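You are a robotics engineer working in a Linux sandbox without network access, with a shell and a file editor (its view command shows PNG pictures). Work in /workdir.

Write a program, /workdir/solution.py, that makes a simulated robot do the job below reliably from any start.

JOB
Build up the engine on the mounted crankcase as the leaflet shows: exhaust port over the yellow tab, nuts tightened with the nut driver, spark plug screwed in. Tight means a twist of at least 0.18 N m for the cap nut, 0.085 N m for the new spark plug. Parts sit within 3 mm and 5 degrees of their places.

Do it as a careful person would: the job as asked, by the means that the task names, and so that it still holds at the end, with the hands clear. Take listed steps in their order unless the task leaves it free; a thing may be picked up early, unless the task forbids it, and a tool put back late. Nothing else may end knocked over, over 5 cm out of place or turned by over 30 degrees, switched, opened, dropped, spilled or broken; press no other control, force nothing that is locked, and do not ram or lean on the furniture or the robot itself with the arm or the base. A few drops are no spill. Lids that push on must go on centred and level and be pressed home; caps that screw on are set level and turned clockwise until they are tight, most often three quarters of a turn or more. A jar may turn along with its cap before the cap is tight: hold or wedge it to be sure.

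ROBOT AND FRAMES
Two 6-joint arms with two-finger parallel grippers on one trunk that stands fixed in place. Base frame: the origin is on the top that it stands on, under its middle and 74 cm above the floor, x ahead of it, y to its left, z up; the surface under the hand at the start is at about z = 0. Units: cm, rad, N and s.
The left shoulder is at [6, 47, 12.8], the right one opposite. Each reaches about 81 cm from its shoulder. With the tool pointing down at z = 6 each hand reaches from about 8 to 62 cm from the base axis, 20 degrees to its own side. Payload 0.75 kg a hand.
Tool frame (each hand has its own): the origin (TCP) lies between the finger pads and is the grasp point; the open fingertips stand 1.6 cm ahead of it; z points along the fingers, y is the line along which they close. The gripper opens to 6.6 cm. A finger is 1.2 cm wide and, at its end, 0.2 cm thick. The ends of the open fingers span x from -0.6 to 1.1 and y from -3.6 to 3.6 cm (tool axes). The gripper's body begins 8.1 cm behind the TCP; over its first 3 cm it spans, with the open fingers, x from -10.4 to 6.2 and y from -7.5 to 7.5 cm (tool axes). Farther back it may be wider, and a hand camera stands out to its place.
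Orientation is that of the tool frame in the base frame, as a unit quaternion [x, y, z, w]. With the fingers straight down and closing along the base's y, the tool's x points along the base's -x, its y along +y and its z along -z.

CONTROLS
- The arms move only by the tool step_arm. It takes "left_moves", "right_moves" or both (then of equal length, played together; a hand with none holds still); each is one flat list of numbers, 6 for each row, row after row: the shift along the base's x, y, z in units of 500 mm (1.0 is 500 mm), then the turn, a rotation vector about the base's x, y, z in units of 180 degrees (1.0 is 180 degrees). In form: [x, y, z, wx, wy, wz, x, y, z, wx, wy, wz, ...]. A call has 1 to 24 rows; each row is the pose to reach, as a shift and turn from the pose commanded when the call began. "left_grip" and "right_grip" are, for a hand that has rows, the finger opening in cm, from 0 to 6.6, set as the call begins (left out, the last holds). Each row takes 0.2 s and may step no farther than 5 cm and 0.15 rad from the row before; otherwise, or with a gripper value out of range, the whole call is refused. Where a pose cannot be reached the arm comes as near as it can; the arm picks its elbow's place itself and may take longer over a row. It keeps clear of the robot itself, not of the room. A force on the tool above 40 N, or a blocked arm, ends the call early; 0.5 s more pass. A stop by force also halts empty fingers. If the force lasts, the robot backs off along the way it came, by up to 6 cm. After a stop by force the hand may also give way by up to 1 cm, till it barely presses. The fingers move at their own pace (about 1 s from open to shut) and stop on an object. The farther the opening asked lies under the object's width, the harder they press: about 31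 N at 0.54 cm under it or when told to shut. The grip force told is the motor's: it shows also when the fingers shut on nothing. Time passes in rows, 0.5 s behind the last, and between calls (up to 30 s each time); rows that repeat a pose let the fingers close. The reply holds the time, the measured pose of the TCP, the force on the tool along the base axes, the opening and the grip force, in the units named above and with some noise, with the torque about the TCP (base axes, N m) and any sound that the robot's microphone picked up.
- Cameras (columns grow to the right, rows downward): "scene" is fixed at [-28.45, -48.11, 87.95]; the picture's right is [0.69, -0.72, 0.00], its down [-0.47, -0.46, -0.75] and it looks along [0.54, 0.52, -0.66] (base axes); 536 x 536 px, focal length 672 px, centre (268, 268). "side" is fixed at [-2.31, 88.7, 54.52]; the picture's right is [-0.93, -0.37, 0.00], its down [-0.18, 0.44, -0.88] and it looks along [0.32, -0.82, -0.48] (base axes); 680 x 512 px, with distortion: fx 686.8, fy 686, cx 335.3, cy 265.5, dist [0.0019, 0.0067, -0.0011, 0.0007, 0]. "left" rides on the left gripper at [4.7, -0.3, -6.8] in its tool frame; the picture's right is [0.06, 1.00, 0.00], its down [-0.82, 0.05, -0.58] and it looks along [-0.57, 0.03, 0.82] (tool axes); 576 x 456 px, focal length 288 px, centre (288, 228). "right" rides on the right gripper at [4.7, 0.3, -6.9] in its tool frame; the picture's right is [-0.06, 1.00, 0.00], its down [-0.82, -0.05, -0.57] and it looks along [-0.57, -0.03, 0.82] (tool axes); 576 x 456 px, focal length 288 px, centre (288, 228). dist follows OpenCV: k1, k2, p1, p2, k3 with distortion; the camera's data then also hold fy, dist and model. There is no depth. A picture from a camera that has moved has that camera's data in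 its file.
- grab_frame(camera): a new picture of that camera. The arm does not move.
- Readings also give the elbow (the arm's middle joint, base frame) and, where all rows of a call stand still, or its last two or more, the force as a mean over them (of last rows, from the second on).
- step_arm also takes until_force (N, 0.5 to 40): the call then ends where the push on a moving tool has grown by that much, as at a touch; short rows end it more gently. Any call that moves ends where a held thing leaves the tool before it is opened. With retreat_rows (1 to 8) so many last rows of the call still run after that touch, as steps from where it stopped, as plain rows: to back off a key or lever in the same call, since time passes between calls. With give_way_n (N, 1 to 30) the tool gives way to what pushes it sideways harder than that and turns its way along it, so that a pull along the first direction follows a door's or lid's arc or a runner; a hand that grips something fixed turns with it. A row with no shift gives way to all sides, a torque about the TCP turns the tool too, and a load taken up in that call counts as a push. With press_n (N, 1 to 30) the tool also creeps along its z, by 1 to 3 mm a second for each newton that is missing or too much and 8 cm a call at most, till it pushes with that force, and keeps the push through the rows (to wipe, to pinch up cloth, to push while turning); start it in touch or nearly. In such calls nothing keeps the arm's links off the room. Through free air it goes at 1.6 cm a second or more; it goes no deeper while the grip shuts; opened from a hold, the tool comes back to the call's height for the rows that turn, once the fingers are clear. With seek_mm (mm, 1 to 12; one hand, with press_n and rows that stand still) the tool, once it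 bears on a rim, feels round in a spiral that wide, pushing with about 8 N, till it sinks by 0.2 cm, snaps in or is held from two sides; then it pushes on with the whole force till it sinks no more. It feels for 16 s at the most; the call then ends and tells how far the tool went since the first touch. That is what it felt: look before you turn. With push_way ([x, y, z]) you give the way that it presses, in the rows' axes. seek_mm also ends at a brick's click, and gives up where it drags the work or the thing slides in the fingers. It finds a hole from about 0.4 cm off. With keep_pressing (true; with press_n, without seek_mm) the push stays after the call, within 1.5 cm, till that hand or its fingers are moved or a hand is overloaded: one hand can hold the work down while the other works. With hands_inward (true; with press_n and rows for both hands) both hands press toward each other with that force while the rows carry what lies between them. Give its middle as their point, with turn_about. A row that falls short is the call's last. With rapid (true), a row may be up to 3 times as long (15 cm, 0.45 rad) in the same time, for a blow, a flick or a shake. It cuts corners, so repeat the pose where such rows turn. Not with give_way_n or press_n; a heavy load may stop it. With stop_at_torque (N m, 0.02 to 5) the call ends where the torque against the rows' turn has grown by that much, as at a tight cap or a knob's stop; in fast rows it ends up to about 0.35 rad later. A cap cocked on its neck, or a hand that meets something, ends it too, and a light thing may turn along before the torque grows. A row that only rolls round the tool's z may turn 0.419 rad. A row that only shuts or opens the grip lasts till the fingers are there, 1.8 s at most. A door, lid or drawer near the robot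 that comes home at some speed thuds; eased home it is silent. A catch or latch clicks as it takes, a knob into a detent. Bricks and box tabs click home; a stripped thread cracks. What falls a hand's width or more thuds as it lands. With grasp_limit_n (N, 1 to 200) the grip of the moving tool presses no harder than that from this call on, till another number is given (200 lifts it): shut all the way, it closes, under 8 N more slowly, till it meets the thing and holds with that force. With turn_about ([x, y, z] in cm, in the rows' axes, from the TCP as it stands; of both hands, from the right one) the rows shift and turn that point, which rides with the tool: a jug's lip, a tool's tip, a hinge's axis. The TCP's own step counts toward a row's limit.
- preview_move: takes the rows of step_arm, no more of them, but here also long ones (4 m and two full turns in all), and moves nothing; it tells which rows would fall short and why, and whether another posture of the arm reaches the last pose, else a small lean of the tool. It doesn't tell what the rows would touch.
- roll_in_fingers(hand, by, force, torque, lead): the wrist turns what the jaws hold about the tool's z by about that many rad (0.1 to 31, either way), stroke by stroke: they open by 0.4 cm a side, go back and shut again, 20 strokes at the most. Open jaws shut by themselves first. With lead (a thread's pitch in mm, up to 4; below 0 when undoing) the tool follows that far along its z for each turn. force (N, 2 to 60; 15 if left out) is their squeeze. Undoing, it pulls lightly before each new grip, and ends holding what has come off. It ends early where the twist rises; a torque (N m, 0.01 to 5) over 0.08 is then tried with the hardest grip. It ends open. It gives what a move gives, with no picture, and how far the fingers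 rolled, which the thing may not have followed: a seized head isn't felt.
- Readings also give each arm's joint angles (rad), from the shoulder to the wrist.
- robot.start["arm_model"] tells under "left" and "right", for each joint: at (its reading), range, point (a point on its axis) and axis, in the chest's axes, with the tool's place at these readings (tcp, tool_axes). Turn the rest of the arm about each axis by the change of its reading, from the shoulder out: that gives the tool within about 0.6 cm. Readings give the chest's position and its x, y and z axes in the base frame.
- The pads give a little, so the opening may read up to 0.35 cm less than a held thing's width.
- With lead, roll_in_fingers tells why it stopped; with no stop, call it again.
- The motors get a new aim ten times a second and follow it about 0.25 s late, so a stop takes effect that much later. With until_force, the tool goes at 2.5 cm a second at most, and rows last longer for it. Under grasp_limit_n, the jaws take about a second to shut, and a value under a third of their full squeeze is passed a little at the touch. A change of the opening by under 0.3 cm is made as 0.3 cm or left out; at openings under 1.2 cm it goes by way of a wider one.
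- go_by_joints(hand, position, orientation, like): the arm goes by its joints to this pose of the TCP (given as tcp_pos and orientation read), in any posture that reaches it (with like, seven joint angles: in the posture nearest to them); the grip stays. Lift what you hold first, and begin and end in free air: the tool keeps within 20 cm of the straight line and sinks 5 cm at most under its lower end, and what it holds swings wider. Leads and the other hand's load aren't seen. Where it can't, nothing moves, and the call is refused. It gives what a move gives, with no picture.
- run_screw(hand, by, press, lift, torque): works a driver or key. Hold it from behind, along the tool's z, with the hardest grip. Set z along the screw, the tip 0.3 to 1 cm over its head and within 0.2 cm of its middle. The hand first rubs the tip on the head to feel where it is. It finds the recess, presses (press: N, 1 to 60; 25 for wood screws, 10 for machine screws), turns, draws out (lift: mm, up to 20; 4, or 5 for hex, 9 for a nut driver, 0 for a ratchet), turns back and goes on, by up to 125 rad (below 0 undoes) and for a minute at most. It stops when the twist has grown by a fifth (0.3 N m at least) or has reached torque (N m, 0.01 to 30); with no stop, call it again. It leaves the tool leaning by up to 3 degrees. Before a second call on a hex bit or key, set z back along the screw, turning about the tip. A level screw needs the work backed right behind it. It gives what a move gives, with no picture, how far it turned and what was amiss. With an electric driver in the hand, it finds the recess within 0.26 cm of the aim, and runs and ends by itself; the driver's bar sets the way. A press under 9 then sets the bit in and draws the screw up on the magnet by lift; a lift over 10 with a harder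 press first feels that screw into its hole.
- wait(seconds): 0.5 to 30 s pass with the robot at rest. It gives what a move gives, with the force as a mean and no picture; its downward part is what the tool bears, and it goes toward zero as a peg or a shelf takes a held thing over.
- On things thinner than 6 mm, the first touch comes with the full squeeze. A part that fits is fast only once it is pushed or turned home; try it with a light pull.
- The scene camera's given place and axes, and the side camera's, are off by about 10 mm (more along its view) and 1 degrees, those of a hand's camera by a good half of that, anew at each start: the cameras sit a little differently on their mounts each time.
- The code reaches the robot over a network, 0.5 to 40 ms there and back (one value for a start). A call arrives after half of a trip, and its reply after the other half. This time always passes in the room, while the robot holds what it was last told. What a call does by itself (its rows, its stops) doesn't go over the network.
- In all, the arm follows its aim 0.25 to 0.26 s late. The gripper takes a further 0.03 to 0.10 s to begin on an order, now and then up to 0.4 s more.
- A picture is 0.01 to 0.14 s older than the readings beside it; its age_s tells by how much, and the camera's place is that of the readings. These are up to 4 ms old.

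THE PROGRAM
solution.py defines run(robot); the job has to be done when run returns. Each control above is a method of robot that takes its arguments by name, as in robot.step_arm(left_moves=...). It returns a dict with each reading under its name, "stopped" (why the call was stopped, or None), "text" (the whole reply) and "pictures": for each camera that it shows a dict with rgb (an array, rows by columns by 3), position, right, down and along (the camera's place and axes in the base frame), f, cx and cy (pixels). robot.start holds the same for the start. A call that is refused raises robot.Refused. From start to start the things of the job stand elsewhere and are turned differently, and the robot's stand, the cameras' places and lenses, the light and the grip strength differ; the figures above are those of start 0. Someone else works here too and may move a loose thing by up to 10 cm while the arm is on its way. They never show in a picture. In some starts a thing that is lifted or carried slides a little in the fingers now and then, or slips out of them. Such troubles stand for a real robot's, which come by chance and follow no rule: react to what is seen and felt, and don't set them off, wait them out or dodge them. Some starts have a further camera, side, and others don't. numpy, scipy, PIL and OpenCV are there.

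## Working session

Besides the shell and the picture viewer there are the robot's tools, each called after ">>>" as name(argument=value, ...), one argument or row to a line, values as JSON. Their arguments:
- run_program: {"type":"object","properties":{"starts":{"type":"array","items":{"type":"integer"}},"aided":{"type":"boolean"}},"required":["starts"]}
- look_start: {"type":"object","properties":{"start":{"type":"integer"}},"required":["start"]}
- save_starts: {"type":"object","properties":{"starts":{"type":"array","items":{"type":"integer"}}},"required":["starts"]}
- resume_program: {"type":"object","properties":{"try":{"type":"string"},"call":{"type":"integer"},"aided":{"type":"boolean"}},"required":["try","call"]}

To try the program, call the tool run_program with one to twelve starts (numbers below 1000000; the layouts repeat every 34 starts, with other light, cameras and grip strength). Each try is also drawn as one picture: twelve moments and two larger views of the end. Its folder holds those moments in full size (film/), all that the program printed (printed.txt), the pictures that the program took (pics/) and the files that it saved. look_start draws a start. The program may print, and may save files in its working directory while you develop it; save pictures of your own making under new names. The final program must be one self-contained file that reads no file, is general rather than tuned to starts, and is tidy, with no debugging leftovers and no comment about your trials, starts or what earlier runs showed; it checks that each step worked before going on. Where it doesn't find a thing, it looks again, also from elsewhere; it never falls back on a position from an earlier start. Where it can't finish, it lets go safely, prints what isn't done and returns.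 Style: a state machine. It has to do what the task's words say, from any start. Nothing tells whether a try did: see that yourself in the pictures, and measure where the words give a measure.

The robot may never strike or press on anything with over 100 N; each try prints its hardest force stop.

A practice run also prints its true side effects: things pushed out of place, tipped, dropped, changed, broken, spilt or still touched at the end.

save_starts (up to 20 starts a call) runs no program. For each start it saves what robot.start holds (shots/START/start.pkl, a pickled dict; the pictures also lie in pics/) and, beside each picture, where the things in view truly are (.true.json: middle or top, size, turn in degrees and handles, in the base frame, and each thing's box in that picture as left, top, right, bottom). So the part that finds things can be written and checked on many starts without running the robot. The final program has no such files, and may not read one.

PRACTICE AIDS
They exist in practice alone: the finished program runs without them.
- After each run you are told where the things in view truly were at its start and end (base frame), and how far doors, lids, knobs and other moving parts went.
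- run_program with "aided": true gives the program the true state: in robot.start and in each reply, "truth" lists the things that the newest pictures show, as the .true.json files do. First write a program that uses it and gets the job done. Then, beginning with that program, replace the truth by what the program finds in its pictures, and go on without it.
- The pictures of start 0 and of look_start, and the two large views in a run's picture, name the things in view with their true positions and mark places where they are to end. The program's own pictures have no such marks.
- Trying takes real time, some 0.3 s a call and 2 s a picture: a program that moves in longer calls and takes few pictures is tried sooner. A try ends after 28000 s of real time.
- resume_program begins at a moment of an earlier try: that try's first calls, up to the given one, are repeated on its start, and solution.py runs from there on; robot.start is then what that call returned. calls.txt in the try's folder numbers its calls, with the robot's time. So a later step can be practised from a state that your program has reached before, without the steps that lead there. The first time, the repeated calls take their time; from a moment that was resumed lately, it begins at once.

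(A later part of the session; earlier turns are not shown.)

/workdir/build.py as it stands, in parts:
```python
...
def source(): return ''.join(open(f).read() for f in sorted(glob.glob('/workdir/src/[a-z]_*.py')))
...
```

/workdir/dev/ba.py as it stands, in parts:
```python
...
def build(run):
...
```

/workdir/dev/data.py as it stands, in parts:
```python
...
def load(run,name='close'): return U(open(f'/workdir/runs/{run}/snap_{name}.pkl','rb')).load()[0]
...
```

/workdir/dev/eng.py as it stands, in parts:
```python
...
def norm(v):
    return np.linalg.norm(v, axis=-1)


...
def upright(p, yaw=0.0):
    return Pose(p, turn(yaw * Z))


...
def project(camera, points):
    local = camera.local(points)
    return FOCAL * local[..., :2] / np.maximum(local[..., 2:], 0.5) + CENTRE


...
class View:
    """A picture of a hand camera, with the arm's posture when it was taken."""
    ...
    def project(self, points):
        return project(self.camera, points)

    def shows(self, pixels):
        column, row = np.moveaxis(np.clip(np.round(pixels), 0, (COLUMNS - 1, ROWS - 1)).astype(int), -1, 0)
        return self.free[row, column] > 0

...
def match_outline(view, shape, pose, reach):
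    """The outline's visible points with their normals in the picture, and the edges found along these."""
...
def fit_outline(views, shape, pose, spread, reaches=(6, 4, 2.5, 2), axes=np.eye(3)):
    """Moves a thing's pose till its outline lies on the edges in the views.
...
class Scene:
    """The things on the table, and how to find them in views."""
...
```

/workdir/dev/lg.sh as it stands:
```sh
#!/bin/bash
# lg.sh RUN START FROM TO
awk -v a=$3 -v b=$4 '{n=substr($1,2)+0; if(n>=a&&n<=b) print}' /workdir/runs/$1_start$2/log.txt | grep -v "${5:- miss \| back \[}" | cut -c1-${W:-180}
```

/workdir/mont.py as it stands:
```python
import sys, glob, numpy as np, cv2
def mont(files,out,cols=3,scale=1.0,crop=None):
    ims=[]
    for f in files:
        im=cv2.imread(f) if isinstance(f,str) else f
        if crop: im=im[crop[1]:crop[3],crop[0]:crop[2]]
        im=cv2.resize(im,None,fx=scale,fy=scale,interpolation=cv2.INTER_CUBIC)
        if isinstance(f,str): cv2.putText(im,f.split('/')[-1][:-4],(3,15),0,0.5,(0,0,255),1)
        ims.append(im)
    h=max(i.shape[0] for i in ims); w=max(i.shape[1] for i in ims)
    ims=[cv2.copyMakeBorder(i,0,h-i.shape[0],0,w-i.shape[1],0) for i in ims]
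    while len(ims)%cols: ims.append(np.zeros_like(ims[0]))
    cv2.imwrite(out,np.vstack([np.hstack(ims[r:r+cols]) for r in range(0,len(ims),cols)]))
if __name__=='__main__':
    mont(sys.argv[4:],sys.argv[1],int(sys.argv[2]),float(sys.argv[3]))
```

View /workdir/start0/pics/000_scene.png

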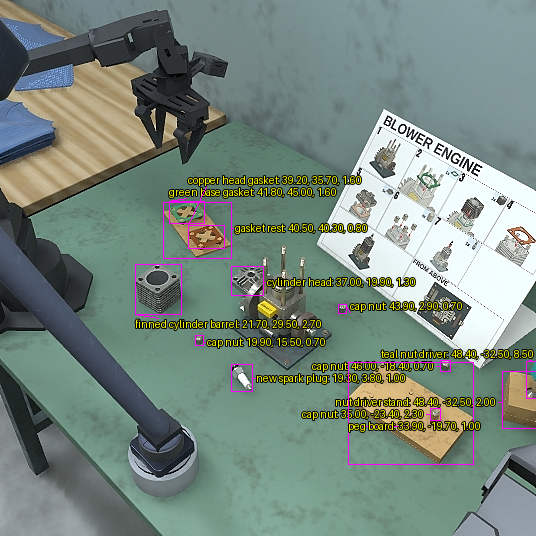

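```bash
cd /workdir; W=170 dev/lg.sh 017 8 373 445 ' miss \| back \[\|stroke' | head -120
```

```text
[373 580s]    truth [19.1, 4.9, 18.1] [17.4, 18.9] yaw 0.0 tilt 0 mine [18.57  4.71 18.13]
[373 580s] confirm cap nut 4 0.897 171.403 tint 0.0 [-0.   -0.04  0.1 ] [-1.99  0.31 -0.43]
[373 580s] == decide start cap nut 4
[373 580s] off seat [-0.01 -0.09  0.2 ] [-3.08  0.21 -0.52]
[373 580s] == advance start cap nut 4
[373 580s] SNAP 8 call 373 real 1406
[373 580s] == find tighten cap nut 1
[375 582s]    truth [28.1, -37.9, 8.5] [1.6, 15.4] yaw -99.0 tilt 0 mine [ 27.56 -38.01   8.46]
[375 582s] confirm nut driver 0.714 262.019 tint 1.0 [-0.    0.07 -0.02] [-0.11 -0.03  0.3 ]
[375 582s] == decide tighten cap nut 1
[375 582s] off seat [ 13.31 -42.69 -15.75] [-0.11 -0.31 20.48]
[375 582s] == take tighten cap nut 1
[375 582s] plan right 0.87 2.58 0.0 tilts 29.715 30.0 True
[378 586s]    truth [28.1, -37.9, 8.5] [1.6, 15.4] yaw -99.0 tilt 0 mine [ 27.55 -37.93   8.44]
[378 586s] confirm nut driver 0.952 135.205 tint 1.0 [-0.02  0.11 -0.01] [ 0.47 -0.01 -0.4 ]
[381 593s] gripped 2.52 2.58 [ 0.02 -0.02  0.04]
[383 595s]    truth [28.0, -38.0, 12.0] [5.1, 18.9] yaw -99.0 tilt 0 mine [ 27.44 -38.    11.92]
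[383 595s] in hand [-0.01  0.03 -0.01] [ 0.22  0.02 -0.05] 0.959 83.402 2.52
[383 595s] == put tighten cap nut 1
[388 609s]    truth [14.8, 4.8, 27.6] [20.7, 34.5] yaw -179.0 tilt 0 mine [14.3   4.71 27.49]
[388 609s] in hand [0.02 0.04 0.02] [-0.07  0.14 -0.24] 0.929 81.752 2.52
[388 609s] head [0.09 0.06 0.01] 0.045 0.012 2.414
[393 614s] probe [0.13 0.   0.68] asked 0.8 [ 0.5 14.6  3.2]
[394 617s] entered [ 0.06 -0.07 -0.09] [  0.14   0.21 -60.01] [  1.2 -10.8  -3.5]
[395 617s]    truth [14.9, 4.8, 24.2] [17.3, 31.1] yaw 121.0 tilt 1 mine [14.33  4.62 24.09]
[395 617s] in hand [0.01 0.02 0.  ] [-0.14  0.01  0.03] 0.939 73.229 2.52
[396 619s] released [-0.05 -0.09 -0.12] [-0.14  0.02 -0.04]
[398 622s]    truth [14.9, 4.8, 24.2] [17.3, 31.1] yaw 121.0 tilt 0 mine [14.33  4.62 24.09]
[398 622s] confirm nut driver 0.886 281.671 tint 1.0 [-0.09  0.12  0.03] [-0.01  0.41  0.47]
[398 622s] == decide tighten cap nut 1
[398 622s] off seat [-0.02  0.   -0.07] [0.17 0.29 0.39]
[398 622s] == screw tighten cap nut 1
[403 634s]    truth [14.9, 4.8, 24.2] [17.3, 31.1] yaw 121.0 tilt 0 mine [14.29  4.74 24.12]
[403 634s] confirm nut driver 0.826 231.283 tint 1.0 [ 0.02 -0.04  0.04] [-0.03 -0.26  0.46]
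[403 634s] standing [ 0.   -0.06  0.58] 0.146 left 320.0 0.0
[419 714s]   > step_arm {'grasp_limit_n': 12, 'stop_at_torque': 0.108, 'rapid': True, 'left_grip': 0.0} | stopped in row 18 (left hand): the torque grew by the amount ask
[421 716s]    anchor [0.02 0.02 0.  ] [ 0.02 -0.11  0.02]
[424 720s] tighten 0 lag 0.655 M 0.13 -0.01 2.52 [ 0.03 -0.02  0.06] [ 0.5 -9.7 14.9]
[425 721s] tighten 1 lag 1.753 M 0.49 -0.01 2.52 [ 0.03 -0.03  0.05] [-0.4 -0.1  5. ]
[430 729s]    truth [14.8, 4.8, 23.6] [16.7, 30.5] yaw -151.0 tilt 0 mine [14.28  4.75 23.56]
[430 729s] confirm nut driver 0.865 293.256 tint 1.0 [-0.05 -0.04  0.12] [ 0.07 -0.    0.88]
[430 729s] == decide tighten cap nut 1
[430 729s] off seat [-0.05 -0.04 -0.51] [ 0.07 -0.02 28.96]
[430 729s] == advance tighten cap nut 1
[430 729s] SNAP 9 call 430 real 1779
[430 729s] == decide tighten cap nut 2
[430 729s] off seat [-4.3  -4.3  -0.66] [ 0.    0.   14.33]
[430 729s] == take tighten cap nut 2
[430 729s] plan left 0.137 2.58 0.0 tilts 0.0 0.0 True
[433 736s]    truth [14.8, 4.8, 23.6] [16.7, 30.5] yaw -151.0 tilt 0 mine [14.28  4.75 23.56]
[433 736s] confirm nut driver 0.9 302.256 tint 1.0 [0.02 0.02 0.01] [ 0.02 -0.3  -0.31]
[436 742s] gripped 2.52 2.58 [-0.04 -0.05 -0.11]
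[438 744s]    truth [14.9, 4.8, 27.1] [20.2, 34.0] yaw -150.0 tilt 1 mine [14.31  4.76 27.03]
[438 744s] in hand [-0.02 -0.09  0.05] [ 0.65 -0.02 -0.14] 0.759 153.289 2.52
[438 744s] == put tighten cap nut 2
[441 746s]    truth [19.2, 9.2, 27.8] [20.9, 34.7] yaw -164.0 tilt 0 mine [18.61  9.13 27.67]
[441 746s] in hand [ 0.1   0.   -0.01] [ 0.    0.36 -0.27] 0.605 122.815 2.52
[441 746s] head [-0.04 -0.07 -0.03] -0.672 0.514 119.798
[444 750s] probe [-0.05  0.13  1.09] asked 0.8 [ 4.  -8.9  6.2]
[445 753s] entered [0.05 0.11 0.36] [ -0.68  -0.62 -59.67] [ 2.4 -6.5  8.8]
```

```bash
cd /workdir; W=170 dev/lg.sh 017 22 430 520 ' miss \| back \[\|stroke' | head -120
```

```text
[431 780s] tighten 0 lag 0.169 M 0.03 -0.05 2.52 [ 0.05 -0.04  0.1 ] [-2.3 -2.2  0.1]
[432 781s] tighten 1 lag 0.36 M 0.09 -0.05 2.52 [0.05 0.01 0.  ] [-3.6 -8.1 -2.2]
[433 782s] tighten 2 lag 1.335 M 0.43 -0.05 2.52 [0.01 0.02 0.02] [ 6.4 13.5  3.4]
[438 789s]    truth [24.2, -0.8, 23.6] [16.7, 30.5] yaw -73.0 tilt 0 mine [24.11 -0.84 23.54]
[438 789s] confirm nut driver 0.804 114.206 tint 1.0 [0.05 0.1  0.08] [ 0.54 -0.11 -0.26]
[438 789s] == decide tighten cap nut 2
[438 789s] off seat [ 0.05  0.1  -0.55] [  0.56   0.03 -28.52]
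[438 789s] == advance tighten cap nut 2
[438 789s] SNAP 10 call 438 real 1900
[438 789s] == decide tighten cap nut 3
[438 789s] off seat [ 4.3  -0.   -0.62] [ 0.    0.   16.92]
[438 789s] == take tighten cap nut 3
[438 789s] plan right 0.318 2.58 0.0 tilts 15.0 15.0 True
[441 796s]    truth [24.2, -0.8, 23.6] [16.7, 30.5] yaw -73.0 tilt 0 mine [24.11 -0.84 23.54]
[441 796s] confirm nut driver 0.835 232.982 tint 1.0 [-0.03 -0.01  0.01] [0.07 0.07 0.04]
[447 805s] gripped 2.52 2.58 [-0.01  0.02  0.04]
[449 807s]    truth [24.1, -0.9, 27.2] [20.3, 34.1] yaw -73.0 tilt 0 mine [24.02 -0.91 27.09]
[449 807s] in hand [ 0.18 -0.    0.01] [0.02 1.62 0.02] 0.606 138.769 2.52
[449 807s] == put tighten cap nut 3
[452 810s]    truth [19.8, -0.7, 27.5] [20.6, 34.5] yaw -30.0 tilt 1 mine [19.83 -0.73 27.43]
[452 810s] in hand [ 0.03 -0.01  0.01] [ 0.02  0.27 -0.29] 0.571 131.24 2.52
[452 810s] head [-0.01 -0.   -0.03] -0.437 0.712 76.866
[463 821s] probe [ 0.07 -0.07  1.28] asked 0.8 [ 3.5 10.8  8.7]
[464 824s] entered [0.05 0.04 1.11] [  1.78   0.24 -59.89] [ -2.9 -12.3   3. ]
[465 824s]    truth [19.8, -1.0, 25.4] [18.5, 32.4] yaw -90.0 tilt 2 mine [19.76 -1.   25.28]
[465 824s] in hand [ 0.11  0.01 -0.09] [-0.07  0.81  0.09] 0.585 136.965 2.52
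[467 827s]    truth [19.8, -0.8, 27.5] [20.6, 34.4] yaw -30.0 tilt 0 mine [19.81 -0.85 27.66]
[467 827s] in hand [0.2  0.02 0.04] [-0.1   0.72  0.07] 0.58 135.649 2.52
[467 827s] head [ 0.02  0.   -0.03] -0.221 0.699 71.946
[475 835s] probe [ 0.   -0.05  1.51] asked 0.8 [4.3 9.8 9. ]
[476 838s] entered [0.14 0.07 1.26] [  2.21   0.11 -60.01] [ -2.1 -11.6   6.1]
[477 838s]    truth [19.9, -1.0, 25.4] [18.5, 32.4] yaw -90.0 tilt 1 mine [19.84 -1.01 25.42]
[477 838s] in hand [ 0.4  -0.01 -0.04] [-0.1   3.47 -0.95] 0.617 161.767 2.52
[479 841s]    truth [20.0, -0.9, 27.5] [20.5, 34.4] yaw -30.0 tilt 2 mine [19.96 -0.91 27.4 ]
[479 841s] in hand [-0.12  0.    0.04] [ 0.03 -0.95  0.43] 0.547 145.506 2.52
[479 841s] head [ 0.02 -0.01 -0.01] -0.186 0.649 62.905
[490 852s] probe [ 0.02 -0.04  1.18] asked 0.8 [4.8 9.8 7.9]
[491 855s] entered [0.18 0.16 1.14] [  2.05   0.09 -59.85] [ -2.1 -12.5   4.6]
[492 855s]    truth [19.9, -0.9, 25.4] [18.5, 32.3] yaw -90.0 tilt 1 mine [19.88 -0.92 25.32]
[492 855s] in hand [ 0.41 -0.02 -0.18] [ 0.09  3.29 -0.59] 0.64 156.12 2.52
[494 857s]    truth [19.9, -0.9, 27.7] [20.8, 34.7] yaw -31.0 tilt 2 mine [19.89 -0.96 27.62]
[494 857s] in hand [ 0.05 -0.01 -0.02] [ 0.04  0.36 -0.16] 0.586 142.958 2.52
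[494 857s] head [ 0.02  0.02 -0.03] -0.041 0.542 44.462
[505 868s] probe [ 0.05 -0.08  1.35] asked 0.8 [ 3.8 10.4  7.3]
[506 886s]   > step_arm {'press_n': 7, 'push_way': [0, 0, -1], 'seek_mm': 4} | None | the right tool went since the first touch: [-0.19, -0.01, -0.47]
[507 886s]    anchor [0.   0.   0.02] [-0.04 -0.05  0.  ]
[507 886s] sought [0.09 0.35 0.9 ]
[508 889s] entered [0.26 0.04 0.06] [  0.96  -0.07 -60.02] [ 1.3 -5.9 -4.2]
[509 889s]    truth [20.0, -0.9, 24.6] [17.6, 31.5] yaw -91.0 tilt 2 mine [20.01 -0.89 24.23]
[509 889s] in hand [ 0.37  0.06 -0.5 ] [-0.5   4.01  0.04] 0.727 195.553 2.52
[510 891s] released [-0.58 -0.28  0.22] [-0.27 -0.06 -0.13]
[512 894s]    truth [19.9, -0.8, 24.2] [17.3, 31.1] yaw -92.0 tilt 0 mine [19.95 -0.91 24.51]
[512 894s] confirm nut driver 0.524 98.991 tint 1.0 [-0.07  0.02  0.33] [-0.12 -1.12 -1.98]
[512 894s] == decide tighten cap nut 3
[512 894s] off seat [-0.31 -0.14  0.69] [-0.82  2.01 -1.86]
[512 894s] == take tighten cap nut 3
[512 894s] plan right 0.309 2.58 0.0 tilts 12.843 15.0 True
[516 903s]    truth [19.9, -0.8, 24.2] [17.3, 31.1] yaw -92.0 tilt 0 mine [19.75 -0.89 24.85]
[516 903s] confirm nut driver 0.578 82.11 tint 1.0 [0.03 0.1  0.  ] [ 0.19 -0.17  2.31]
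[520 910s] gripped 2.54 2.58 [ 0.01 -0.05 -0.05]
```

```bash
cd /workdir; for s in 0 1 2 5 8 10 11 13 22 23 26 31; do echo "--- $s"; awk '/== put/{st=$0} /probe|entered/{ if (st ~ /tighten|driver back/) {n=split(st,a," "); print a[n-2],a[n-1],a[n], $0}}' runs/017_start$s/log.txt | cut -c1-150; done
```

```text
--- 0
cap nut 1 [380 595s] probe [-0.13 -0.01  1.18] asked 0.8 [  4.6 -10.9   4.6]
cap nut 1 [381 598s] entered [-0.08 -0.07  1.07] [ -1.13  -1.32 -59.87] [-5.9  8.4  4.5]
cap nut 1 [390 607s] probe [-0.14 -0.03  1.41] asked 0.8 [  5.6 -11.4   8.5]
cap nut 1 [391 610s] entered [-0.06 -0.13  1.19] [ -0.78  -1.34 -59.86] [-6.2  8.5  5.4]
cap nut 1 [405 623s] probe [-0.09 -0.02  1.5 ] asked 0.8 [  3.2 -10.7   8.8]
cap nut 1 [408 644s] entered [ 0.9  -0.63  1.12] [ -1.41  -1.9  -59.78] [-4.2  4.8  5.6]
cap nut 1 [422 657s] probe [-0.13 -0.14  1.  ] asked 0.8 [  3.2 -11.6   5.6]
cap nut 1 [423 660s] entered [-0.08 -0.04 -0.22] [  0.01   0.28 -59.96] [-7.9  8.6 -5.6]
cap nut 2 [481 788s] probe [-0.06 -0.03  1.14] asked 0.8 [ 6.9 -8.8  6.3]
cap nut 2 [482 791s] entered [-0.14 -0.04 -0.1 ] [ -0.28  -0.11 -60.09] [-12.   12.3  -6.8]
--- 1
cap nut 1 [389 609s] probe [0.07 0.03 1.39] asked 0.8 [ 8.7 13.8 11.9]
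cap nut 1 [390 612s] entered [0.15 0.07 1.11] [  1.76   0.13 -59.76] [ -7.  -15.7   0.5]
cap nut 1 [404 626s] probe [ 0.12 -0.12  1.34] asked 0.8 [ 8.3 11.1 11.3]
cap nut 1 [405 628s] entered [ 0.04 -0.1  -0.12] [  0.21   0.12 -59.99] [ -5.7 -17.4  -8. ]
cap nut 2 [482 872s] probe [-0.08  0.07  1.19] asked 0.8 [  4.8 -13.4   8.8]
cap nut 2 [483 875s] entered [ 0.01  0.03 -0.09] [ -0.21  -0.14 -60.03] [-9.6 12.8 -5.6]
cap nut 3 [555 1115s] probe [-0.07  0.12  1.23] asked 0.8 [ 5.6 -9.   5.4]
cap nut 3 [556 1118s] entered [ 0.08  0.08 -0.07] [ -0.05  -0.03 -59.62] [-9.  11.7 -4.4]
cap nut 4 [611 1256s] probe [-0.01  0.    1.36] asked 0.8 [ 5.7 -9.6  6.1]
cap nut 4 [612 1259s] entered [ 0.03 -0.02 -0.13] [ -0.23  -0.2  -59.92] [-9.4 10.8 -6.5]
--- 2
--- 5
cap nut 1 [380 592s] probe [-0.06  0.    1.19] asked 0.8 [ 4.7 10.3  8. ]
cap nut 1 [381 595s] entered [ 0.   -0.1  -0.07] [  0.02   0.04 -59.66] [ -3.  -14.2  -4.3]
cap nut 2 [437 731s] probe [-0.06  0.02  1.24] asked 0.8 [ 4.  -9.9  8. ]
cap nut 2 [438 734s] entered [-0.28 -0.33  1.14] [ -1.6   -1.44 -59.84] [-2.9  3.9 11.7]
cap nut 2 [449 745s] probe [ 0.02 -0.03  1.32] asked 0.8 [ 2.9 -9.   8.1]
cap nut 2 [450 748s] entered [-0.22 -0.11 -0.17] [ -0.35   0.17 -60.18] [-8.4 10.3 -5. ]
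cap nut 3 [507 884s] probe [-0.06 -0.02  0.95] asked 0.8 [  3.1 -12.7   6. ]
cap nut 3 [508 886s] entered [-0.1  -0.11 -0.13] [ -0.64  -0.35 -59.97] [  3.8 -13.    7.9]
cap nut 4 [567 1026s] probe [0.01 0.02 1.18] asked 0.8 [  3.9 -13.7   7.9]
cap nut 4 [568 1029s] entered [-0.01 -0.05 -0.02] [ -0.39  -0.25 -59.58] [-7.3 13.8 -6.2]
the driver back [639 1242s] probe [0.36 0.12 2.2 ] asked 1.75 [ 2.9 -2.8 18.5]
the driver back [639 1242s] entered [0.36 0.12 2.2 ] [ 0.02 -0.72  0.1 ] [ 2.9 -2.8 18.5]
the driver back [648 1250s] probe [0.3  0.23 2.18] asked 1.75 [-0.5 -0.4 18.8]
the driver back [648 1250s] entered [0.3  0.23 2.18] [ 0.31 -0.66 -0.2 ] [-0.5 -0.4 18.8]
the driver back [660 1260s] probe [0.22 0.13 2.12] asked 1.75 [ 1.3 -1.1 18.2]
the driver back [660 1260s] entered [0.22 0.13 2.12] [ 0.04 -0.24 -0.24] [ 1.3 -1.1 18.2]
the driver back [671 1270s] probe [0.27 0.22 2.21] asked 1.75 [ 0.6  0.3 18.2]
the driver back [673 1288s] entered [ 0.23 -0.28  1.35] [ 0.17 -0.6  -0.99] [ 3.3 -1.   1.5]
--- 8
cap nut 1 [393 614s] probe [0.13 0.   0.68] asked 0.8 [ 0.5 14.6  3.2]
cap nut 1 [394 617s] entered [ 0.06 -0.07 -0.09] [  0.14   0.21 -60.01] [  1.2 -10.8  -3.5]
cap nut 2 [444 750s] probe [-0.05  0.13  1.09] asked 0.8 [ 4.  -8.9  6.2]
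cap nut 2 [445 753s] entered [0.05 0.11 0.36] [ -0.68  -0.62 -59.67] [ 2.4 -6.5  8.8]
cap nut 3 [502 894s] probe [-0.01  0.05  0.82] asked 0.8 [  2.7 -11.1   6.1]
cap nut 3 [503 896s] entered [ 0.01  0.01 -0.05] [ -0.11  -0.22 -59.6 ] [0.8 2.8 9.5]
cap nut 4 [558 1039s] probe [0.04 0.05 1.15] asked 0.8 [  5.3 -13.2   8.2]
cap nut 4 [559 1042s] entered [ 0.03  0.05 -0.08] [ -0.16  -0.2  -59.81] [  3.3 -12.9   7.8]
the driver back [622 1183s] probe [ 0.15 -0.17  2.36] asked 1.75 [ 0.   0.  12.4]
the driver back [622 1183s] entered [ 0.15 -0.17  2.36] [ 0.56 -0.27 -0.83] [ 0.   0.  12.4]
the driver back [633 1193s] probe [ 0.18 -0.35  2.31] asked 1.75 [-0.5 -1.  12.3]
the driver back [633 1193s] entered [ 0.18 -0.35  2.31] [ 0.3  -0.39 -0.62] [-0.5 -1.  12.3]
the driver back [649 1207s] probe [ 0.12 -0.3   2.34] asked 1.75 [-0.4  0.9 12.5]
the driver back [651 1224s] entered [-0.3  -0.53  2.01] [ 0.47 -0.36 -0.77] [5.7 0.6 5.4]
the driver back [661 1233s] probe [-0.02  0.02  1.54] asked 1.75 [0.9 1.6 4.2]
the driver back [661 1233s] entered [-0.02  0.02  1.54] [-0.01 -0.05  0.5 ] [0.9 1.6 4.2]
--- 10
--- 11
cap nut 1 [358 577s] probe [-0.08 -0.02  1.18] asked 0.8 [ 6.4 10.5  9.3]
cap nut 1 [359 580s] entered [-0.09 -0.05 -0.04] [  0.18  -0.24 -60.15] [5.9 9.8 7.4]
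cap nut 2 [418 714s] probe [-0.06  0.    1.11] asked 0.8 [ 9.5 12.7  7.7]
cap nut 2 [419 718s] entered [-0.11  0.04 -0.12] [  0.34  -0.07 -59.81] [ -7.  -11.   -6.2]
cap nut 3 [475 847s] probe [-0.03 -0.04  1.13] asked 0.8 [ 5.2 10.8  7.2]
cap nut 3 [476 850s] entered [ 0.02 -0.09 -0.11] [ -0.    -0.26 -59.94] [ -7.2 -14.1  -5.4]
cap nut 4 [537 982s] probe [-0.04  0.03  1.31] asked 0.8 [5.1 6.3 4.9]
cap nut 4 [538 984s] entered [ 0.13 -0.07 -0.08] [  0.36  -0.09 -60.13] [-4.3 -9.5 -4. ]
the driver back [598 1127s] probe [0.13 0.04 2.42] asked 1.75 [ 1.4 -1.8 13.3]
the driver back [598 1127s] entered [0.13 0.04 2.42] [0.09 0.1  0.11] [ 1.4 -1.8 13.3]
the driver back [613 1140s] probe [ 0.15 -0.04  2.37] asked 1.75 [ 7.9 -1.3 16.4]
the driver back [613 1140s] entered [ 0.15 -0.04  2.37] [-0.03 -0.67  0.1 ] [ 7.9 -1.3 16.4]
the driver back [623 1149s] probe [ 0.22 -0.01  2.4 ] asked 1.75 [ 4.5 -1.2 18.3]
the driver back [625 1166s] entered [ 0.71 -0.02  1.97] [ 0.06 -0.38  0.32] [-1.5 -0.2 -0.9]
the driver back [639 1179s] probe [ 0.12 -0.15  2.27] asked 1.75 [ 1.9 -1.3 10. ]
the driver back [641 1197s] entered [0.6  0.21 1.55] [-0.2  -0.81  0.57] [ 1.5 -0.6  1. ]
--- 13
cap nut 1 [361 546s] probe [-0.02  0.07  0.95] asked 0.8 [ 8.4 12.9  6.4]
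cap nut 1 [362 549s] entered [-0.06  0.06 -0.12] [  0.03  -0.05 -59.84] [4.9 5.5 1.8]
cap nut 2 [419 687s] probe [-0.03  0.02  1.06] asked 0.8 [ 7.5 10.3  3.7]
cap nut 2 [420 690s] entered [-0.13  0.12 -0.13] [  0.28   0.21 -59.54] [ -8.1 -16.2  -9. ]
cap nut 3 [473 834s] probe [-0.    0.04  0.72] asked 0.8 [ 8.7 14.4  6.2]
cap nut 3 [474 837s] entered [-0.02  0.09 -0.09] [  0.58   0.15 -59.82] [ -5.  -13.3  -5.7]
cap nut 4 [530 972s] probe [ 0.01 -0.02  1.58] asked 0.8 [12.8 12.3 13.8]
cap nut 4 [531 975s] entered [-0.08  0.07  1.54] [  2.5   -0.19 -60.23] [ 5.9  5.5 17.5]
cap nut 4 [539 983s] probe [0.01 0.08 1.36] asked 0.8 [14.4 15.7 11.9]
cap nut 4 [540 986s] entered [ 0.08 -0.04  0.96] [  1.75  -0.5  -59.92] [6.3 6.5 6.1]
cap nut 4 [551 996s] probe [0.05 0.12 1.24] asked 0.8 [14.8 13.4 10.8]
cap nut 4 [554 1004s] entered [0.02 0.06 0.02] [  0.55  -0.08 -59.87] [10.2 10.9  6.1]
the driver back [616 1145s] probe [0.15 0.2  2.27] asked 1.75 [ 0.7 -0.3 21.6]
the driver back [616 1145s] entered [0.15 0.2  2.27] [ 0.44 -0.12 -0.32] [ 0.7 -0.3 21.6]
the driver back [623 1152s] probe [0.18 0.17 2.28] asked 1.75 [ 0.2 -0.6 24.4]
the driver back [623 1152s] entered [0.18 0.17 2.28] [ 0.43 -0.2  -0.2 ] [ 0.2 -0.6 24.4]
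the driver back [634 1161s] probe [ 0.1  -0.01  2.28] asked 1.75 [-0.2 -1.9 23.1]
the driver back [636 1179s] entered [-0.39 -0.29  2.04] [ 0.16 -0.58  0.07] [-1.   2.  -1.5]
--- 22
cap nut 1 [341 541s] probe [0.01 0.   0.71] asked 0.8 [ 5.2 15.4  5.9]
cap nut 1 [342 544s] entered [ 0.04  0.06 -0.03] [  0.32   0.15 -59.91] [ 5.2 13.1  6.5]
cap nut 2 [398 677s] probe [-0.07 -0.1   1.02] asked 0.8 [ 5.8 12.2  5.7]
cap nut 2 [399 680s] entered [-0.2  -0.01 -0.07] [  0.07   0.35 -59.7 ] [ -4.6 -15.7  -6.8]
cap nut 3 [463 821s] probe [ 0.07 -0.07  1.28] asked 0.8 [ 3.5 10.8  8.7]
cap nut 3 [464 824s] entered [0.05 0.04 1.11] [  1.78   0.24 -59.89] [ -2.9 -12.3   3. ]
cap nut 3 [475 835s] probe [ 0.   -0.05  1.51] asked 0.8 [4.3 9.8 9. ]
cap nut 3 [476 838s] entered [0.14 0.07 1.26] [  2.21   0.11 -60.01] [ -2.1 -11.6   6.1]
cap nut 3 [490 852s] probe [ 0.02 -0.04  1.18] asked 0.8 [4.8 9.8 7.9]
cap nut 3 [491 855s] entered [0.18 0.16 1.14] [  2.05   0.09 -59.85] [ -2.1 -12.5   4.6]
cap nut 3 [505 868s] probe [ 0.05 -0.08  1.35] asked 0.8 [ 3.8 10.4  7.3]
cap nut 3 [508 889s] entered [0.26 0.04 0.06] [  0.96  -0.07 -60.02] [ 1.3 -5.9 -4.2]
cap nut 3 [533 922s] probe [-0.01  0.03  0.86] asked 0.8 [ 4.1 17.3  8.7]
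cap nut 3 [534 925s] entered [-0.12  0.03 -0.28] [ -0.06   0.04 -59.84] [ -4.3 -15.   -9.1]
--- 23
--- 26
--- 31
```

```bash
cd /workdir; cat dev/data.py; cat dev/v3.py; ls runs/017_start8/pics | head; ls runs/017_start8/pics | wc -l; cat runs/017_start8/pics/$(ls runs/017_start8/pics | grep json | sed -n 50p) | head -c 900; sed -n 385,400p runs/017_start8/calls.txt | cut -c1-200
```

```text
"""old snapshots under the current code"""
import sys,pickle,types,time,json,glob,io
sys.path[:0]=['/workdir','/workdir/dev']
import numpy as np, cv2, build
from mont import mont
from harness import true_things
np.set_printoptions(suppress=True,linewidth=220,precision=2)
E=types.ModuleType('eng'); sys.modules['eng']=E; open('/workdir/dev/eng.py','w').write(build.source()); exec(compile(build.source(),'/workdir/dev/eng.py','exec'),E.__dict__); E.trace=lambda *a:None
globals().update({k:v for k,v in E.__dict__.items() if not k.startswith('__')})
class Blank: pass
class U(pickle.Unpickler):
    def find_class(s,m,n):
        if m=='eng' and (n in('Thing','Part','Job','Shape','Outline') or not hasattr(E,n)): return Blank
        if m=='eng' and n=='Grip': return type('G',(tuple,),{'__new__':lambda c,*a:tuple.__new__(c,a)})
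        return super().find_class(m,n)
def load(run,name='close'): return U(open(f'/workdir/runs/{run}/snap_{name}.pkl','rb')).load()[0]
RUNS=[f'016_start{n}' for n in(2,4,8,11,14,23,25,26,27,30,31,32)]+['011_start1','011_start10','011_start13','011_start22','010_start0']
def truth(n):
    T={}
    for t in true_things(n):
        p=upright(np.r_[t['centre'][:2],t['foot_top_z'][0]],t['yaw']*DEG); nm=t['name']
        key={'green base gasket':'base gasket','finned cylinder barrel':'barrel','copper head gasket':'head gasket','cylinder head':'head','new spark plug':'spark plug','teal nut driver':'nut driver','nut driver stand':'stand','engine leaflet':'leaflet'}.get(nm,nm)
        if key=='barrel': p=p@upright((0,.55,0),np.pi/2)
        T.setdefault(key,[]).append(p)
    T['crankcase']=[upright(np.r_[pickle.load(open('/workdir/dev/crank.pkl','rb'))[n%34],0])]
    return T
def draw(view,shape,pose,size=300,half=None,reach=2):
    pts,n,off,con=match_outline(view,shape,pose,reach)
    uv=view.project(pts); c=(uv.min(0)+uv.max(0))/2 if len(uv) else view.project(pose.p)
    half=half or ((uv.max(0)-uv.min(0)).max()*.6 if len(uv) else 50); scale=size/2/half
    M=np.array([[scale,0,scale*(half-c[0])],[0,scale,scale*(half-c[1])]])
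    im=cv2.warpAffine(view.rgb[...,::-1],M,(size,size),flags=cv2.INTER_CUBIC)
    for p,o,k in zip(uv@M[:,:2].T+M[:,2],off,con):
        cv2.circle(im,tuple(int(x) for x in np.round(p*8)),8,(0,255,0) if abs(o)<1.2 and k>10 else (0,0,255),-1,cv2.LINE_AA,3)
    return im
from data import *
def build_scene(run):
    n=int(run.split('t')[-1]); old=U(open(f'scene_{run}.pkl','rb')).load(); sc=Scene()
    for a,b in zip(sc.things,old.things): a.pose=b.pose
    job=load(run,'close' if run in RUNS[:15] else 'survey')
    for th,L in getattr(job,'close',{}).items():
        if th.name!='cap nut' or not L: continue
        nut=min(sc.nuts,key=lambda n:norm(n.pose.p-th.pose.p)); lead=nut.pose.p; r=nut.rests; nut.rests=[r[round(th.truth['tilt']/90)]]
        f=sc.locate(nut,Chart(L,lead[:2]-2.2,lead[:2]+2.2,.05),2); nut.rests=r
        if f: nut.pose=f.pose
    return sc,job.arms
def show(name,sc,arms,th,pl,lift):
    t0=time.time(); P=Planner(sc,arms,th); p=P.transfer(th.pose,pl,lift); tag=''
    if not p: p=P.relay(th.pose,pl,lift); tag='RELAY '
    if not p: return f'{name} NONE {time.time()-t0:.0f}s'
    a=th.pose@p.grasp.tool; b=p.seat@p.grasp.tool; ang=lambda t:np.sign(t.R[2,0]+1e-3)*np.arccos(-t.R[2,2])/DEG
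    return f'{name} {tag}{p.arm.side[0]} {p.cost:.1f} {ang(a):.0f}>{ang(b):.0f} g{p.grasp.cost:.1f} {time.time()-t0:.0f}s'
if __name__=='__main__':
  for run in RUNS[int(sys.argv[1]):int(sys.argv[2])]:
    sc,arms=build_scene(run); out=[]; c=sc.crankcase
    for th,z,k in((sc.gaskets[0],DECK+.45,4),(sc.barrel,BARREL_SEAT,1),(sc.gaskets[1],HEAD_SEAT+.3,4),(sc.head,HEAD_SEAT,4)):
        pl=Place(c,seats_round(z*Z,k),STUD_TOP-z); out.append(show(th.name[:6],sc,arms,th,pl,2)); th.pose=pl.seats()[0]
    for nut,s in zip(sc.nuts,STUDS):
        pl=Place(c,seats_round(np.r_[s,STUD_TOP-.25],24),.3,60*DEG); out.append(show('N'+'ULD'[round(nut.pose.tilt/1.57)],sc,arms,nut,pl,2)); nut.pose=pl.seats()[0]
    for nut in sc.nuts:
        pl=Place(nut,seats_round(0*Z,6),1.45,60*DEG); out.append(show('D',sc,arms,sc.driver,pl,3.5)); sc.driver.pose=pl.seats()[0]
        s=Planner(sc,arms,sc.driver).strokes(sc.driver.pose.raised(-.65)); out[-1]+=f' [{s[0].side[0]} {s[2]/DEG:.0f} {np.arccos(-s[1].R[2,2])/DEG:.0f}]'; nut.pose=nut.pose.raised(-.65); sc.driver.pose=sc.driver.pose.raised(-.65)
    pl=Place(sc.stand,seats_round(STAND_FLOOR*Z,6),2.4); out.append(show('back',sc,arms,sc.driver,pl,2.6)); sc.driver.pose=pl.seats()[0]
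    pl=Place(sc.head,seats_round((HEAD-.25)*Z,24),.3,60*DEG); out.append(show('P',sc,arms,sc.plug,pl,2))
    s=Planner(sc,arms,sc.plug).strokes(pl.seats()[0].raised(-.85)); out[-1]+=f' [{s[0].side[0]} {s[2]/DEG:.0f} {np.arccos(-s[1].R[2,2])/DEG:.0f}]'
    print(run[9:],*out,sep=' | ',flush=True)
000_left.json
000_left.png
000_right.json
000_right.png
000_scene.json
000_scene.png
000_side.json
000_side.png
007_left.json
007_left.png
282
{"position": [20.59, 6.97, 28.26], "right": [0.0496, -0.9984, 0.0291], "down": [-0.8337, -0.0254, 0.5516], "along": [-0.55, -0.0516, -0.8335], "f": 288.0, "cx": 288.0, "cy": 228.0, "age_s": 0.031}385 603.6 s step_arm
386 608.0 s step_arm
387 609.1 s step_arm
388 609.1 s grab_frame
389 610.1 s step_arm
390 610.9 s step_arm
391 611.8 s step_arm
392 612.7 s step_arm
393 614.2 s step_arm
394 617.2 s step_arm
395 617.2 s grab_frame
396 619.1 s step_arm
397 622.0 s step_arm
398 622.0 s grab_frame
399 627.6 s step_arm
400 628.5 s step_arm
```

```bash
cd /workdir/dev; cat > rv.py <<'EOF'
"""views and jobs of finished runs, under the current code"""
import sys,pickle,types,time,json,glob,re,os
sys.path[:0]=['/workdir','/workdir/dev']
import numpy as np, cv2, build
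from mont import mont
np.set_printoptions(suppress=True,linewidth=220,precision=2)
E=types.ModuleType('eng'); sys.modules['eng']=E; open('/workdir/dev/eng.py','w').write(build.source()); exec(compile(build.source(),'/workdir/dev/eng.py','exec'),E.__dict__); E.trace=lambda *a:None
globals().update({k:v for k,v in E.__dict__.items() if not k.startswith('__')})
class U(pickle.Unpickler):
    def find_class(s,m,n):
        if m=='eng' and n in('Grip','Step','Grasp','Plan'): return type('G',(tuple,),{'__new__':lambda c,*a:tuple.__new__(c,a)})
        if m=='eng' and not hasattr(E,n): return type('B',(),{})
        return super().find_class(m,n)
def snap(run,k):
    job,n,state=U(open(f'/workdir/runs/{run}/snap_{k}.pkl','rb')).load()
    old=job.scene; fresh=E.Scene()
    for a,b in zip(old.things,fresh.things): b.pose=a.pose
    job.scene=job.hands.scene=fresh; job.n=n
    return job
def pic(run,n):
    f=glob.glob(f'/workdir/runs/{run}/pics/{n:03d}_*.png')[0]; side=f.split('_')[-1][:-4]
    p=json.load(open(f[:-4]+'.json')); p['rgb']=cv2.imread(f)[...,::-1]; return side,p
def view(job,run,n,width=6.6):
    side,p=pic(run,n); arm=job.hands.arms[side=='right']; arm.width=width
    return E.View(arm,p)
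def log(run):
    for l in open(f'/workdir/runs/{run}/log.txt'):
        m=re.match(r'\[(\d+) (\d+)s\] (.*)',l)
        if m: yield int(m[1]),m[3]
def nums(s): return [float(x) for x in re.findall(r'-?\d+\.?\d*(?:e-?\d+)?',s)]
def draw(view,shape,pose,size=300,half=None,reach=2,dots=True):
    pts,n,off,con=match_outline(view,shape,pose,reach)
    uv=view.project(pts); c=(uv.min(0)+uv.max(0))/2 if len(uv) else view.project(pose.p)
    half=half or ((uv.max(0)-uv.min(0)).max()*.6 if len(uv) else 50); scale=size/2/half
    M=np.array([[scale,0,scale*(half-c[0])],[0,scale,scale*(half-c[1])]])
    im=cv2.warpAffine(view.rgb[...,::-1],M,(size,size),flags=cv2.INTER_CUBIC)
    for p,o,k in zip(uv@M[:,:2].T+M[:,2],off,con):
        if dots: cv2.circle(im,tuple(int(x) for x in np.round(p*8)),8,(0,255,0) if abs(o)<1.2 and k>10 else (0,0,255),-1,cv2.LINE_AA,3)
    return im
EOF
cat ../mont.py; cd /workdir; grep -n "truth" runs/017_start11/log.txt | sed -n 55,95p | cut -c1-120
```

```text
import sys, glob, numpy as np, cv2
def mont(files,out,cols=3,scale=1.0,crop=None):
    ims=[]
    for f in files:
        im=cv2.imread(f) if isinstance(f,str) else f
        if crop: im=im[crop[1]:crop[3],crop[0]:crop[2]]
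        im=cv2.resize(im,None,fx=scale,fy=scale,interpolation=cv2.INTER_CUBIC)
        if isinstance(f,str): cv2.putText(im,f.split('/')[-1][:-4],(3,15),0,0.5,(0,0,255),1)
        ims.append(im)
    h=max(i.shape[0] for i in ims); w=max(i.shape[1] for i in ims)
    ims=[cv2.copyMakeBorder(i,0,h-i.shape[0],0,w-i.shape[1],0) for i in ims]
    while len(ims)%cols: ims.append(np.zeros_like(ims[0]))
    cv2.imwrite(out,np.vstack([np.hstack(ims[r:r+cols]) for r in range(0,len(ims),cols)]))
if __name__=='__main__':
    mont(sys.argv[4:],sys.argv[1],int(sys.argv[2]),float(sys.argv[3]))
430:[352 568s]    truth [47.9, -48.4, 12.1] [5.2, 19.0] yaw -88.0 tilt 0 mine [ 48.01 -48.56  12.07]
433:[355 573s]    truth [29.9, -10.1, 27.5] [20.6, 34.4] yaw -150.0 tilt 0 mine [ 30.21 -10.07  27.39]
440:[360 580s]    truth [29.8, -10.2, 24.2] [17.3, 31.1] yaw 150.0 tilt 0 mine [ 30.12 -10.13  24.14]
443:[363 585s]    truth [29.8, -10.1, 24.2] [17.3, 31.1] yaw 150.0 tilt 0 mine [ 30.12 -10.14  24.14]
448:[367 597s]    truth [29.8, -10.1, 24.2] [17.3, 31.1] yaw 150.0 tilt 0 mine [ 30.14 -10.09  24.19]
476:[398 688s]    truth [29.8, -10.1, 23.6] [16.7, 30.5] yaw -122.0 tilt 0 mine [ 30.14 -10.14  23.56]
486:[402 695s]    truth [29.8, -10.1, 23.6] [16.7, 30.5] yaw -122.0 tilt 0 mine [ 30.14 -10.14  23.56]
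491:[409 705s]    truth [30.0, -10.2, 27.1] [20.1, 34.0] yaw -122.0 tilt 0 mine [ 30.27 -10.21  27.03]
494:[412 708s]    truth [34.2, -5.8, 27.7] [20.8, 34.6] yaw -91.0 tilt 1 mine [34.54 -5.82 27.6 ]
504:[420 718s]    truth [34.1, -5.9, 24.2] [17.3, 31.1] yaw -150.0 tilt 1 mine [34.41 -5.88 24.12]
507:[423 724s]    truth [34.2, -5.8, 24.2] [17.3, 31.1] yaw -150.0 tilt 0 mine [34.4  -5.87 24.09]
512:[426 729s]    truth [34.2, -5.8, 24.2] [17.3, 31.1] yaw -150.0 tilt 0 mine [34.47 -5.86 24.16]
538:[457 823s]    truth [34.2, -5.8, 23.6] [16.7, 30.5] yaw -60.0 tilt 0 mine [34.47 -5.87 23.59]
548:[460 828s]    truth [34.2, -5.8, 23.6] [16.7, 30.5] yaw -60.0 tilt 0 mine [34.47 -5.87 23.59]
553:[467 838s]    truth [34.2, -5.8, 27.1] [20.2, 34.0] yaw -60.0 tilt 0 mine [34.52 -5.8  27.04]
556:[470 841s]    truth [29.9, -6.1, 27.6] [20.7, 34.5] yaw -31.0 tilt 0 mine [30.25 -6.14 27.57]
565:[477 850s]    truth [29.9, -5.9, 24.2] [17.3, 31.1] yaw -91.0 tilt 1 mine [30.25 -5.85 24.13]
568:[480 856s]    truth [29.9, -5.8, 24.2] [17.3, 31.1] yaw -91.0 tilt 0 mine [30.24 -5.82 24.14]
573:[484 864s]    truth [29.9, -5.8, 24.2] [17.3, 31.1] yaw -91.0 tilt 0 mine [30.1  -5.77 24.18]
597:[516 958s]    truth [29.8, -5.8, 23.6] [16.7, 30.5] yaw -7.0 tilt 0 mine [30.17 -5.84 23.58]
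607:[518 959s]    truth [29.8, -5.8, 23.6] [16.7, 30.5] yaw -7.0 tilt 0 mine [30.17 -5.84 23.58]
612:[525 969s]    truth [29.8, -5.8, 26.9] [20.0, 33.8] yaw -7.0 tilt 0 mine [30.12 -5.78 26.87]
615:[528 972s]    truth [34.2, -10.1, 27.9] [20.9, 34.8] yaw -16.0 tilt 2 mine [ 34.45 -10.12  27.76]
628:[539 984s]    truth [34.3, -10.3, 24.2] [17.3, 31.2] yaw -76.0 tilt 2 mine [ 34.62 -10.25  24.1 ]
631:[542 990s]    truth [34.2, -10.2, 24.2] [17.3, 31.1] yaw -75.0 tilt 0 mine [ 34.57 -10.22  24.13]
636:[545 995s]    truth [34.2, -10.2, 24.2] [17.3, 31.1] yaw -75.0 tilt 0 mine [ 34.43 -10.17  24.2 ]
663:[578 1094s]    truth [34.2, -10.1, 23.6] [16.7, 30.5] yaw 14.0 tilt 0 mine [ 34.44 -10.17  23.57]
673:[581 1101s]    truth [34.2, -10.1, 23.6] [16.7, 30.5] yaw 14.0 tilt 0 mine [ 34.44 -10.17  23.57]
679:[587 1111s]    truth [34.2, -10.2, 27.2] [20.2, 34.1] yaw 14.0 tilt 1 mine [ 34.57 -10.17  27.13]
682:[591 1120s]    truth [47.9, -48.5, 12.8] [5.9, 19.7] yaw 152.0 tilt 1 mine [ 47.92 -48.52  12.7 ]
692:[599 1127s]    truth [48.0, -48.5, 10.9] [4.0, 17.8] yaw 152.0 tilt 1 mine [ 48.14 -48.55  10.82]
694:[601 1128s]    truth [47.8, -48.6, 12.6] [5.7, 19.6] yaw 152.0 tilt 2 mine [ 47.92 -48.57  12.59]
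709:[614 1140s]    truth [47.8, -48.8, 10.9] [3.9, 17.8] yaw 152.0 tilt 1 mine [ 47.94 -48.75  10.77]
711:[616 1142s]    truth [47.8, -48.6, 12.6] [5.7, 19.5] yaw 152.0 tilt 2 mine [ 47.87 -48.55  12.52]
724:[626 1166s]    truth [48.4, -48.8, 10.9] [4.0, 17.9] yaw 152.0 tilt 3 mine [ 48.53 -48.73  10.37]
726:[628 1168s]    truth [47.6, -48.9, 13.0] [6.0, 20.0] yaw 151.0 tilt 3 mine [ 47.7  -48.77  12.63]
743:[642 1197s]    truth [48.3, -48.7, 10.8] [3.8, 17.9] yaw 151.0 tilt 7 mine [ 48.4  -48.49   9.94]
757:[656 1242s]    truth [48.4, -49.2, 9.7] [2.8, 16.6] yaw 152.0 tilt 28 mine [ 47.87 -48.71   8.4 ]
760:[659 1246s]    truth [48.4, -49.2, 9.7] [2.8, 16.6] yaw 152.0 tilt 28 mine [ 47.87 -48.71   8.4 ]
767:[669 1265s]    truth [52.9, -47.7, 3.3] [-0.2, 6.8] yaw 56.0 tilt 109 mine [ 51.56 -52.09   6.91]
```

```bash
cd /workdir/dev; cat > w1.py <<'EOF'
from rv import *
ims=[]
for run in ('017_start8','017_start5','017_start11'):
    L=list(log(run)); ends=[]
    for i,(n,s) in enumerate(L):
        if s.startswith('== advance tighten'):
            t=[x for m,x in L[:i] if 'truth' in x][-1]; ends.append(nums(t)[5])
    job=snap(run,12); j8=snap(run,8); sc=job.scene
    pics=[n for n,s in L if 'truth' in s and n>job.n-20 and 'put' ]
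    print(run,'driver end yaws',np.array(ends)%60,'model',[round(n.pose.yaw/DEG%60) for n in sc.nuts],'before',[round(n.pose.yaw/DEG%60) for n in j8.scene.nuts])
    for n in pics:
        v=view(job,run,n,2.5); out=[]
        for nut in sc.nuts:
            if norm(v.camera.p-nut.pose.p)>20 or not v.shows(v.project(nut.pose.p+Z)): out.append('   -   '); continue
            fits=[fit_outline([v],nut.shape,upright(nut.pose.p,y*DEG),vec(.15,.15,.1,.002,.002,.15),(4,3,2,2)) for y in (0,15,30,45)]
            f=max(fits,key=lambda f:f.count); out.append('%2.0f %.2f'%(f.pose.yaw/DEG%60,f.share))
            if f.share>.7 and len(ims)<16: ims.append(draw(v,nut.shape,f.pose,250))
        if any('.' in o for o in out): print(n,out)
mont(ims,'../view/a.png',4)
EOF
python3 w1.py
```

```text
017_start8 driver end yaws [29. 44. 39. 28.] model [30, 43, 39, 28] before [1, 15, 16, 60]Traceback (most recent call last):
  File "/workdir/dev/w1.py", line 12, in <module>
    v=view(job,run,n,2.5); out=[]
  File "/workdir/dev/rv.py", line 24, in view
    side,p=pic(run,n); arm=job.hands.arms[side=='right']; arm.width=width
           ~~~^^^^^^^
  File "/workdir/dev/rv.py", line 21, in pic
    f=glob.glob(f'/workdir/runs/{run}/pics/{n:03d}_*.png')[0]; side=f.split('_')[-1][:-4]
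      ~~~~~~~~~~~~~~~~~~~~~~~~~~~~~~~~~~~~~~~~~~~~~~~~~~~~^^^
IndexError: list index out of range
```

```bash
cd /workdir; ls runs/017_start8/pics | grep png | tr '\n' ' ' | cut -c1-3000; grep -c grab_frame runs/017_start8/calls.txt; grep grab_frame runs/017_start8/calls.txt | cut -d' ' -f1 | tr '\n' ' '
```

```text
000_left.png 000_right.png 000_scene.png 000_side.png 007_left.png 009_left.png 013_left.png 015_left.png 018_left.png 020_left.png 023_left.png 025_left.png 027_left.png 033_right.png 035_right.png 039_right.png 041_right.png 044_right.png 046_right.png 049_right.png 051_right.png 053_right.png 059_left.png 062_left.png 066_left.png 071_left.png 074_left.png 079_right.png 083_right.png 086_right.png 091_right.png 095_right.png 099_left.png 101_left.png 107_left.png 110_left.png 116_left.png 125_left.png 128_left.png 130_left.png 139_left.png 142_left.png 149_left.png 159_left.png 163_left.png 165_left.png 171_left.png 176_left.png 187_left.png 191_left.png 195_left.png 197_left.png 203_left.png 207_left.png 216_left.png 220_left.png 224_right.png 227_right.png 230_right.png 235_right.png 238_right.png 243_right.png 246_right.png 249_right.png 254_right.png 262_right.png 264_right.png 267_right.png 272_right.png 275_right.png 290_right.png 293_right.png 295_right.png 301_left.png 312_left.png 315_left.png 327_left.png 331_right.png 334_right.png 339_right.png 346_right.png 349_right.png 354_right.png 359_right.png 362_right.png 377_right.png 380_left.png 382_left.png 384_left.png 390_left.png 393_left.png 402_left.png 412_left.png 414_right.png 417_right.png 423_right.png 428_right.png 435_right.png 438_right.png 444_left.png 473_left.png 476_left.png 482_left.png 485_left.png 490_left.png 493_left.png 496_left.png 526_left.png 529_left.png 538_left.png 542_left.png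 551_left.png 554_left.png 557_left.png 589_left.png 593_left.png 599_left.png 603_left.png 610_left.png 613_left.png 616_left.png 648_left.png 653_right.png 662_right.png 665_right.png 675_right.png 677_right.png 686_right.png 688_right.png 705_right.png 707_right.png 715_right.png 720_right.png 724_left.png 727_left.png 730_left.png 739_left.png 743_left.png 752_left.png 755_left.png 781_left.png 
137
6 8 11 13 15 17 19 21 23 27 29 32 34 36 38 40 42 44 48 51 54 58 61 65 68 71 75 78 81 83 88 91 96 104 107 109 117 120 126 135 139 141 146 151 161 165 168 170 176 179 188 192 195 198 201 205 208 213 216 219 223 231 233 235 240 243 257 260 262 267 278 281 292 296 299 303 310 313 317 322 325 339 342 344 346 352 355 363 373 375 378 383 388 395 398 403 430 433 438 441 446 449 452 480 483 491 495 504 507 510 540 544 549 553 560 563 566 596 601 610 613 623 625 634 636 652 654 662 667 671 674 677 685 689 698 701 726 
```

```bash
cd /workdir/dev; python3 - <<'EOF'
s=open('rv.py').read()
s=s.replace("""    f=glob.glob(f'/workdir/runs/{run}/pics/{n:03d}_*.png')[0]; side""","""    f=sorted((f for f in glob.glob(f'/workdir/runs/{run}/pics/*.png') if '/000_' not in f),key=lambda f:int(f.split('/')[-1].split('_')[0]))[grabs(run).index(n)]; side""")
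s=s.replace("def pic(run,n):","def grabs(run): return [int(l.split()[0]) for l in open(f'/workdir/runs/{run}/calls.txt') if 'grab_frame' in l]\ndef pic(run,n):")
open('rv.py','w').write(s)
EOF
python3 w1.py
```

```text
017_start8 driver end yaws [29. 44. 39. 28.] model [30, 43, 39, 28] before [1, 15, 16, 60]
610 ['33 0.81', '   -   ', '   -   ', '33 0.54']
689 ['35 0.50', '48 0.86', '   -   ', '   -   ']
698 ['29 0.64', '51 0.83', '41 0.84', '   -   ']
701 ['31 0.90', '46 0.76', '42 0.81', '33 0.74']
726 ['27 0.92', '46 0.77', '43 0.82', '33 0.79']
017_start5 driver end yaws [46. 43. 58. 11.] model [47, 43, 58, 12] before [16, 45, 31, 47]
626 ['52 0.93', '   -   ', '   -   ', '19 0.48']
708 ['49 0.73', '27 0.21', '   -   ', '   -   ']
718 ['51 0.76', '50 0.64', ' 1 0.74', '   -   ']
017_start11 driver end yaws [58.  0. 53. 14.] model [57, 60, 52, 14] before [30, 30, 29, 44]
587 ['   -   ', '   -   ', '   -   ', '45 0.35']
```

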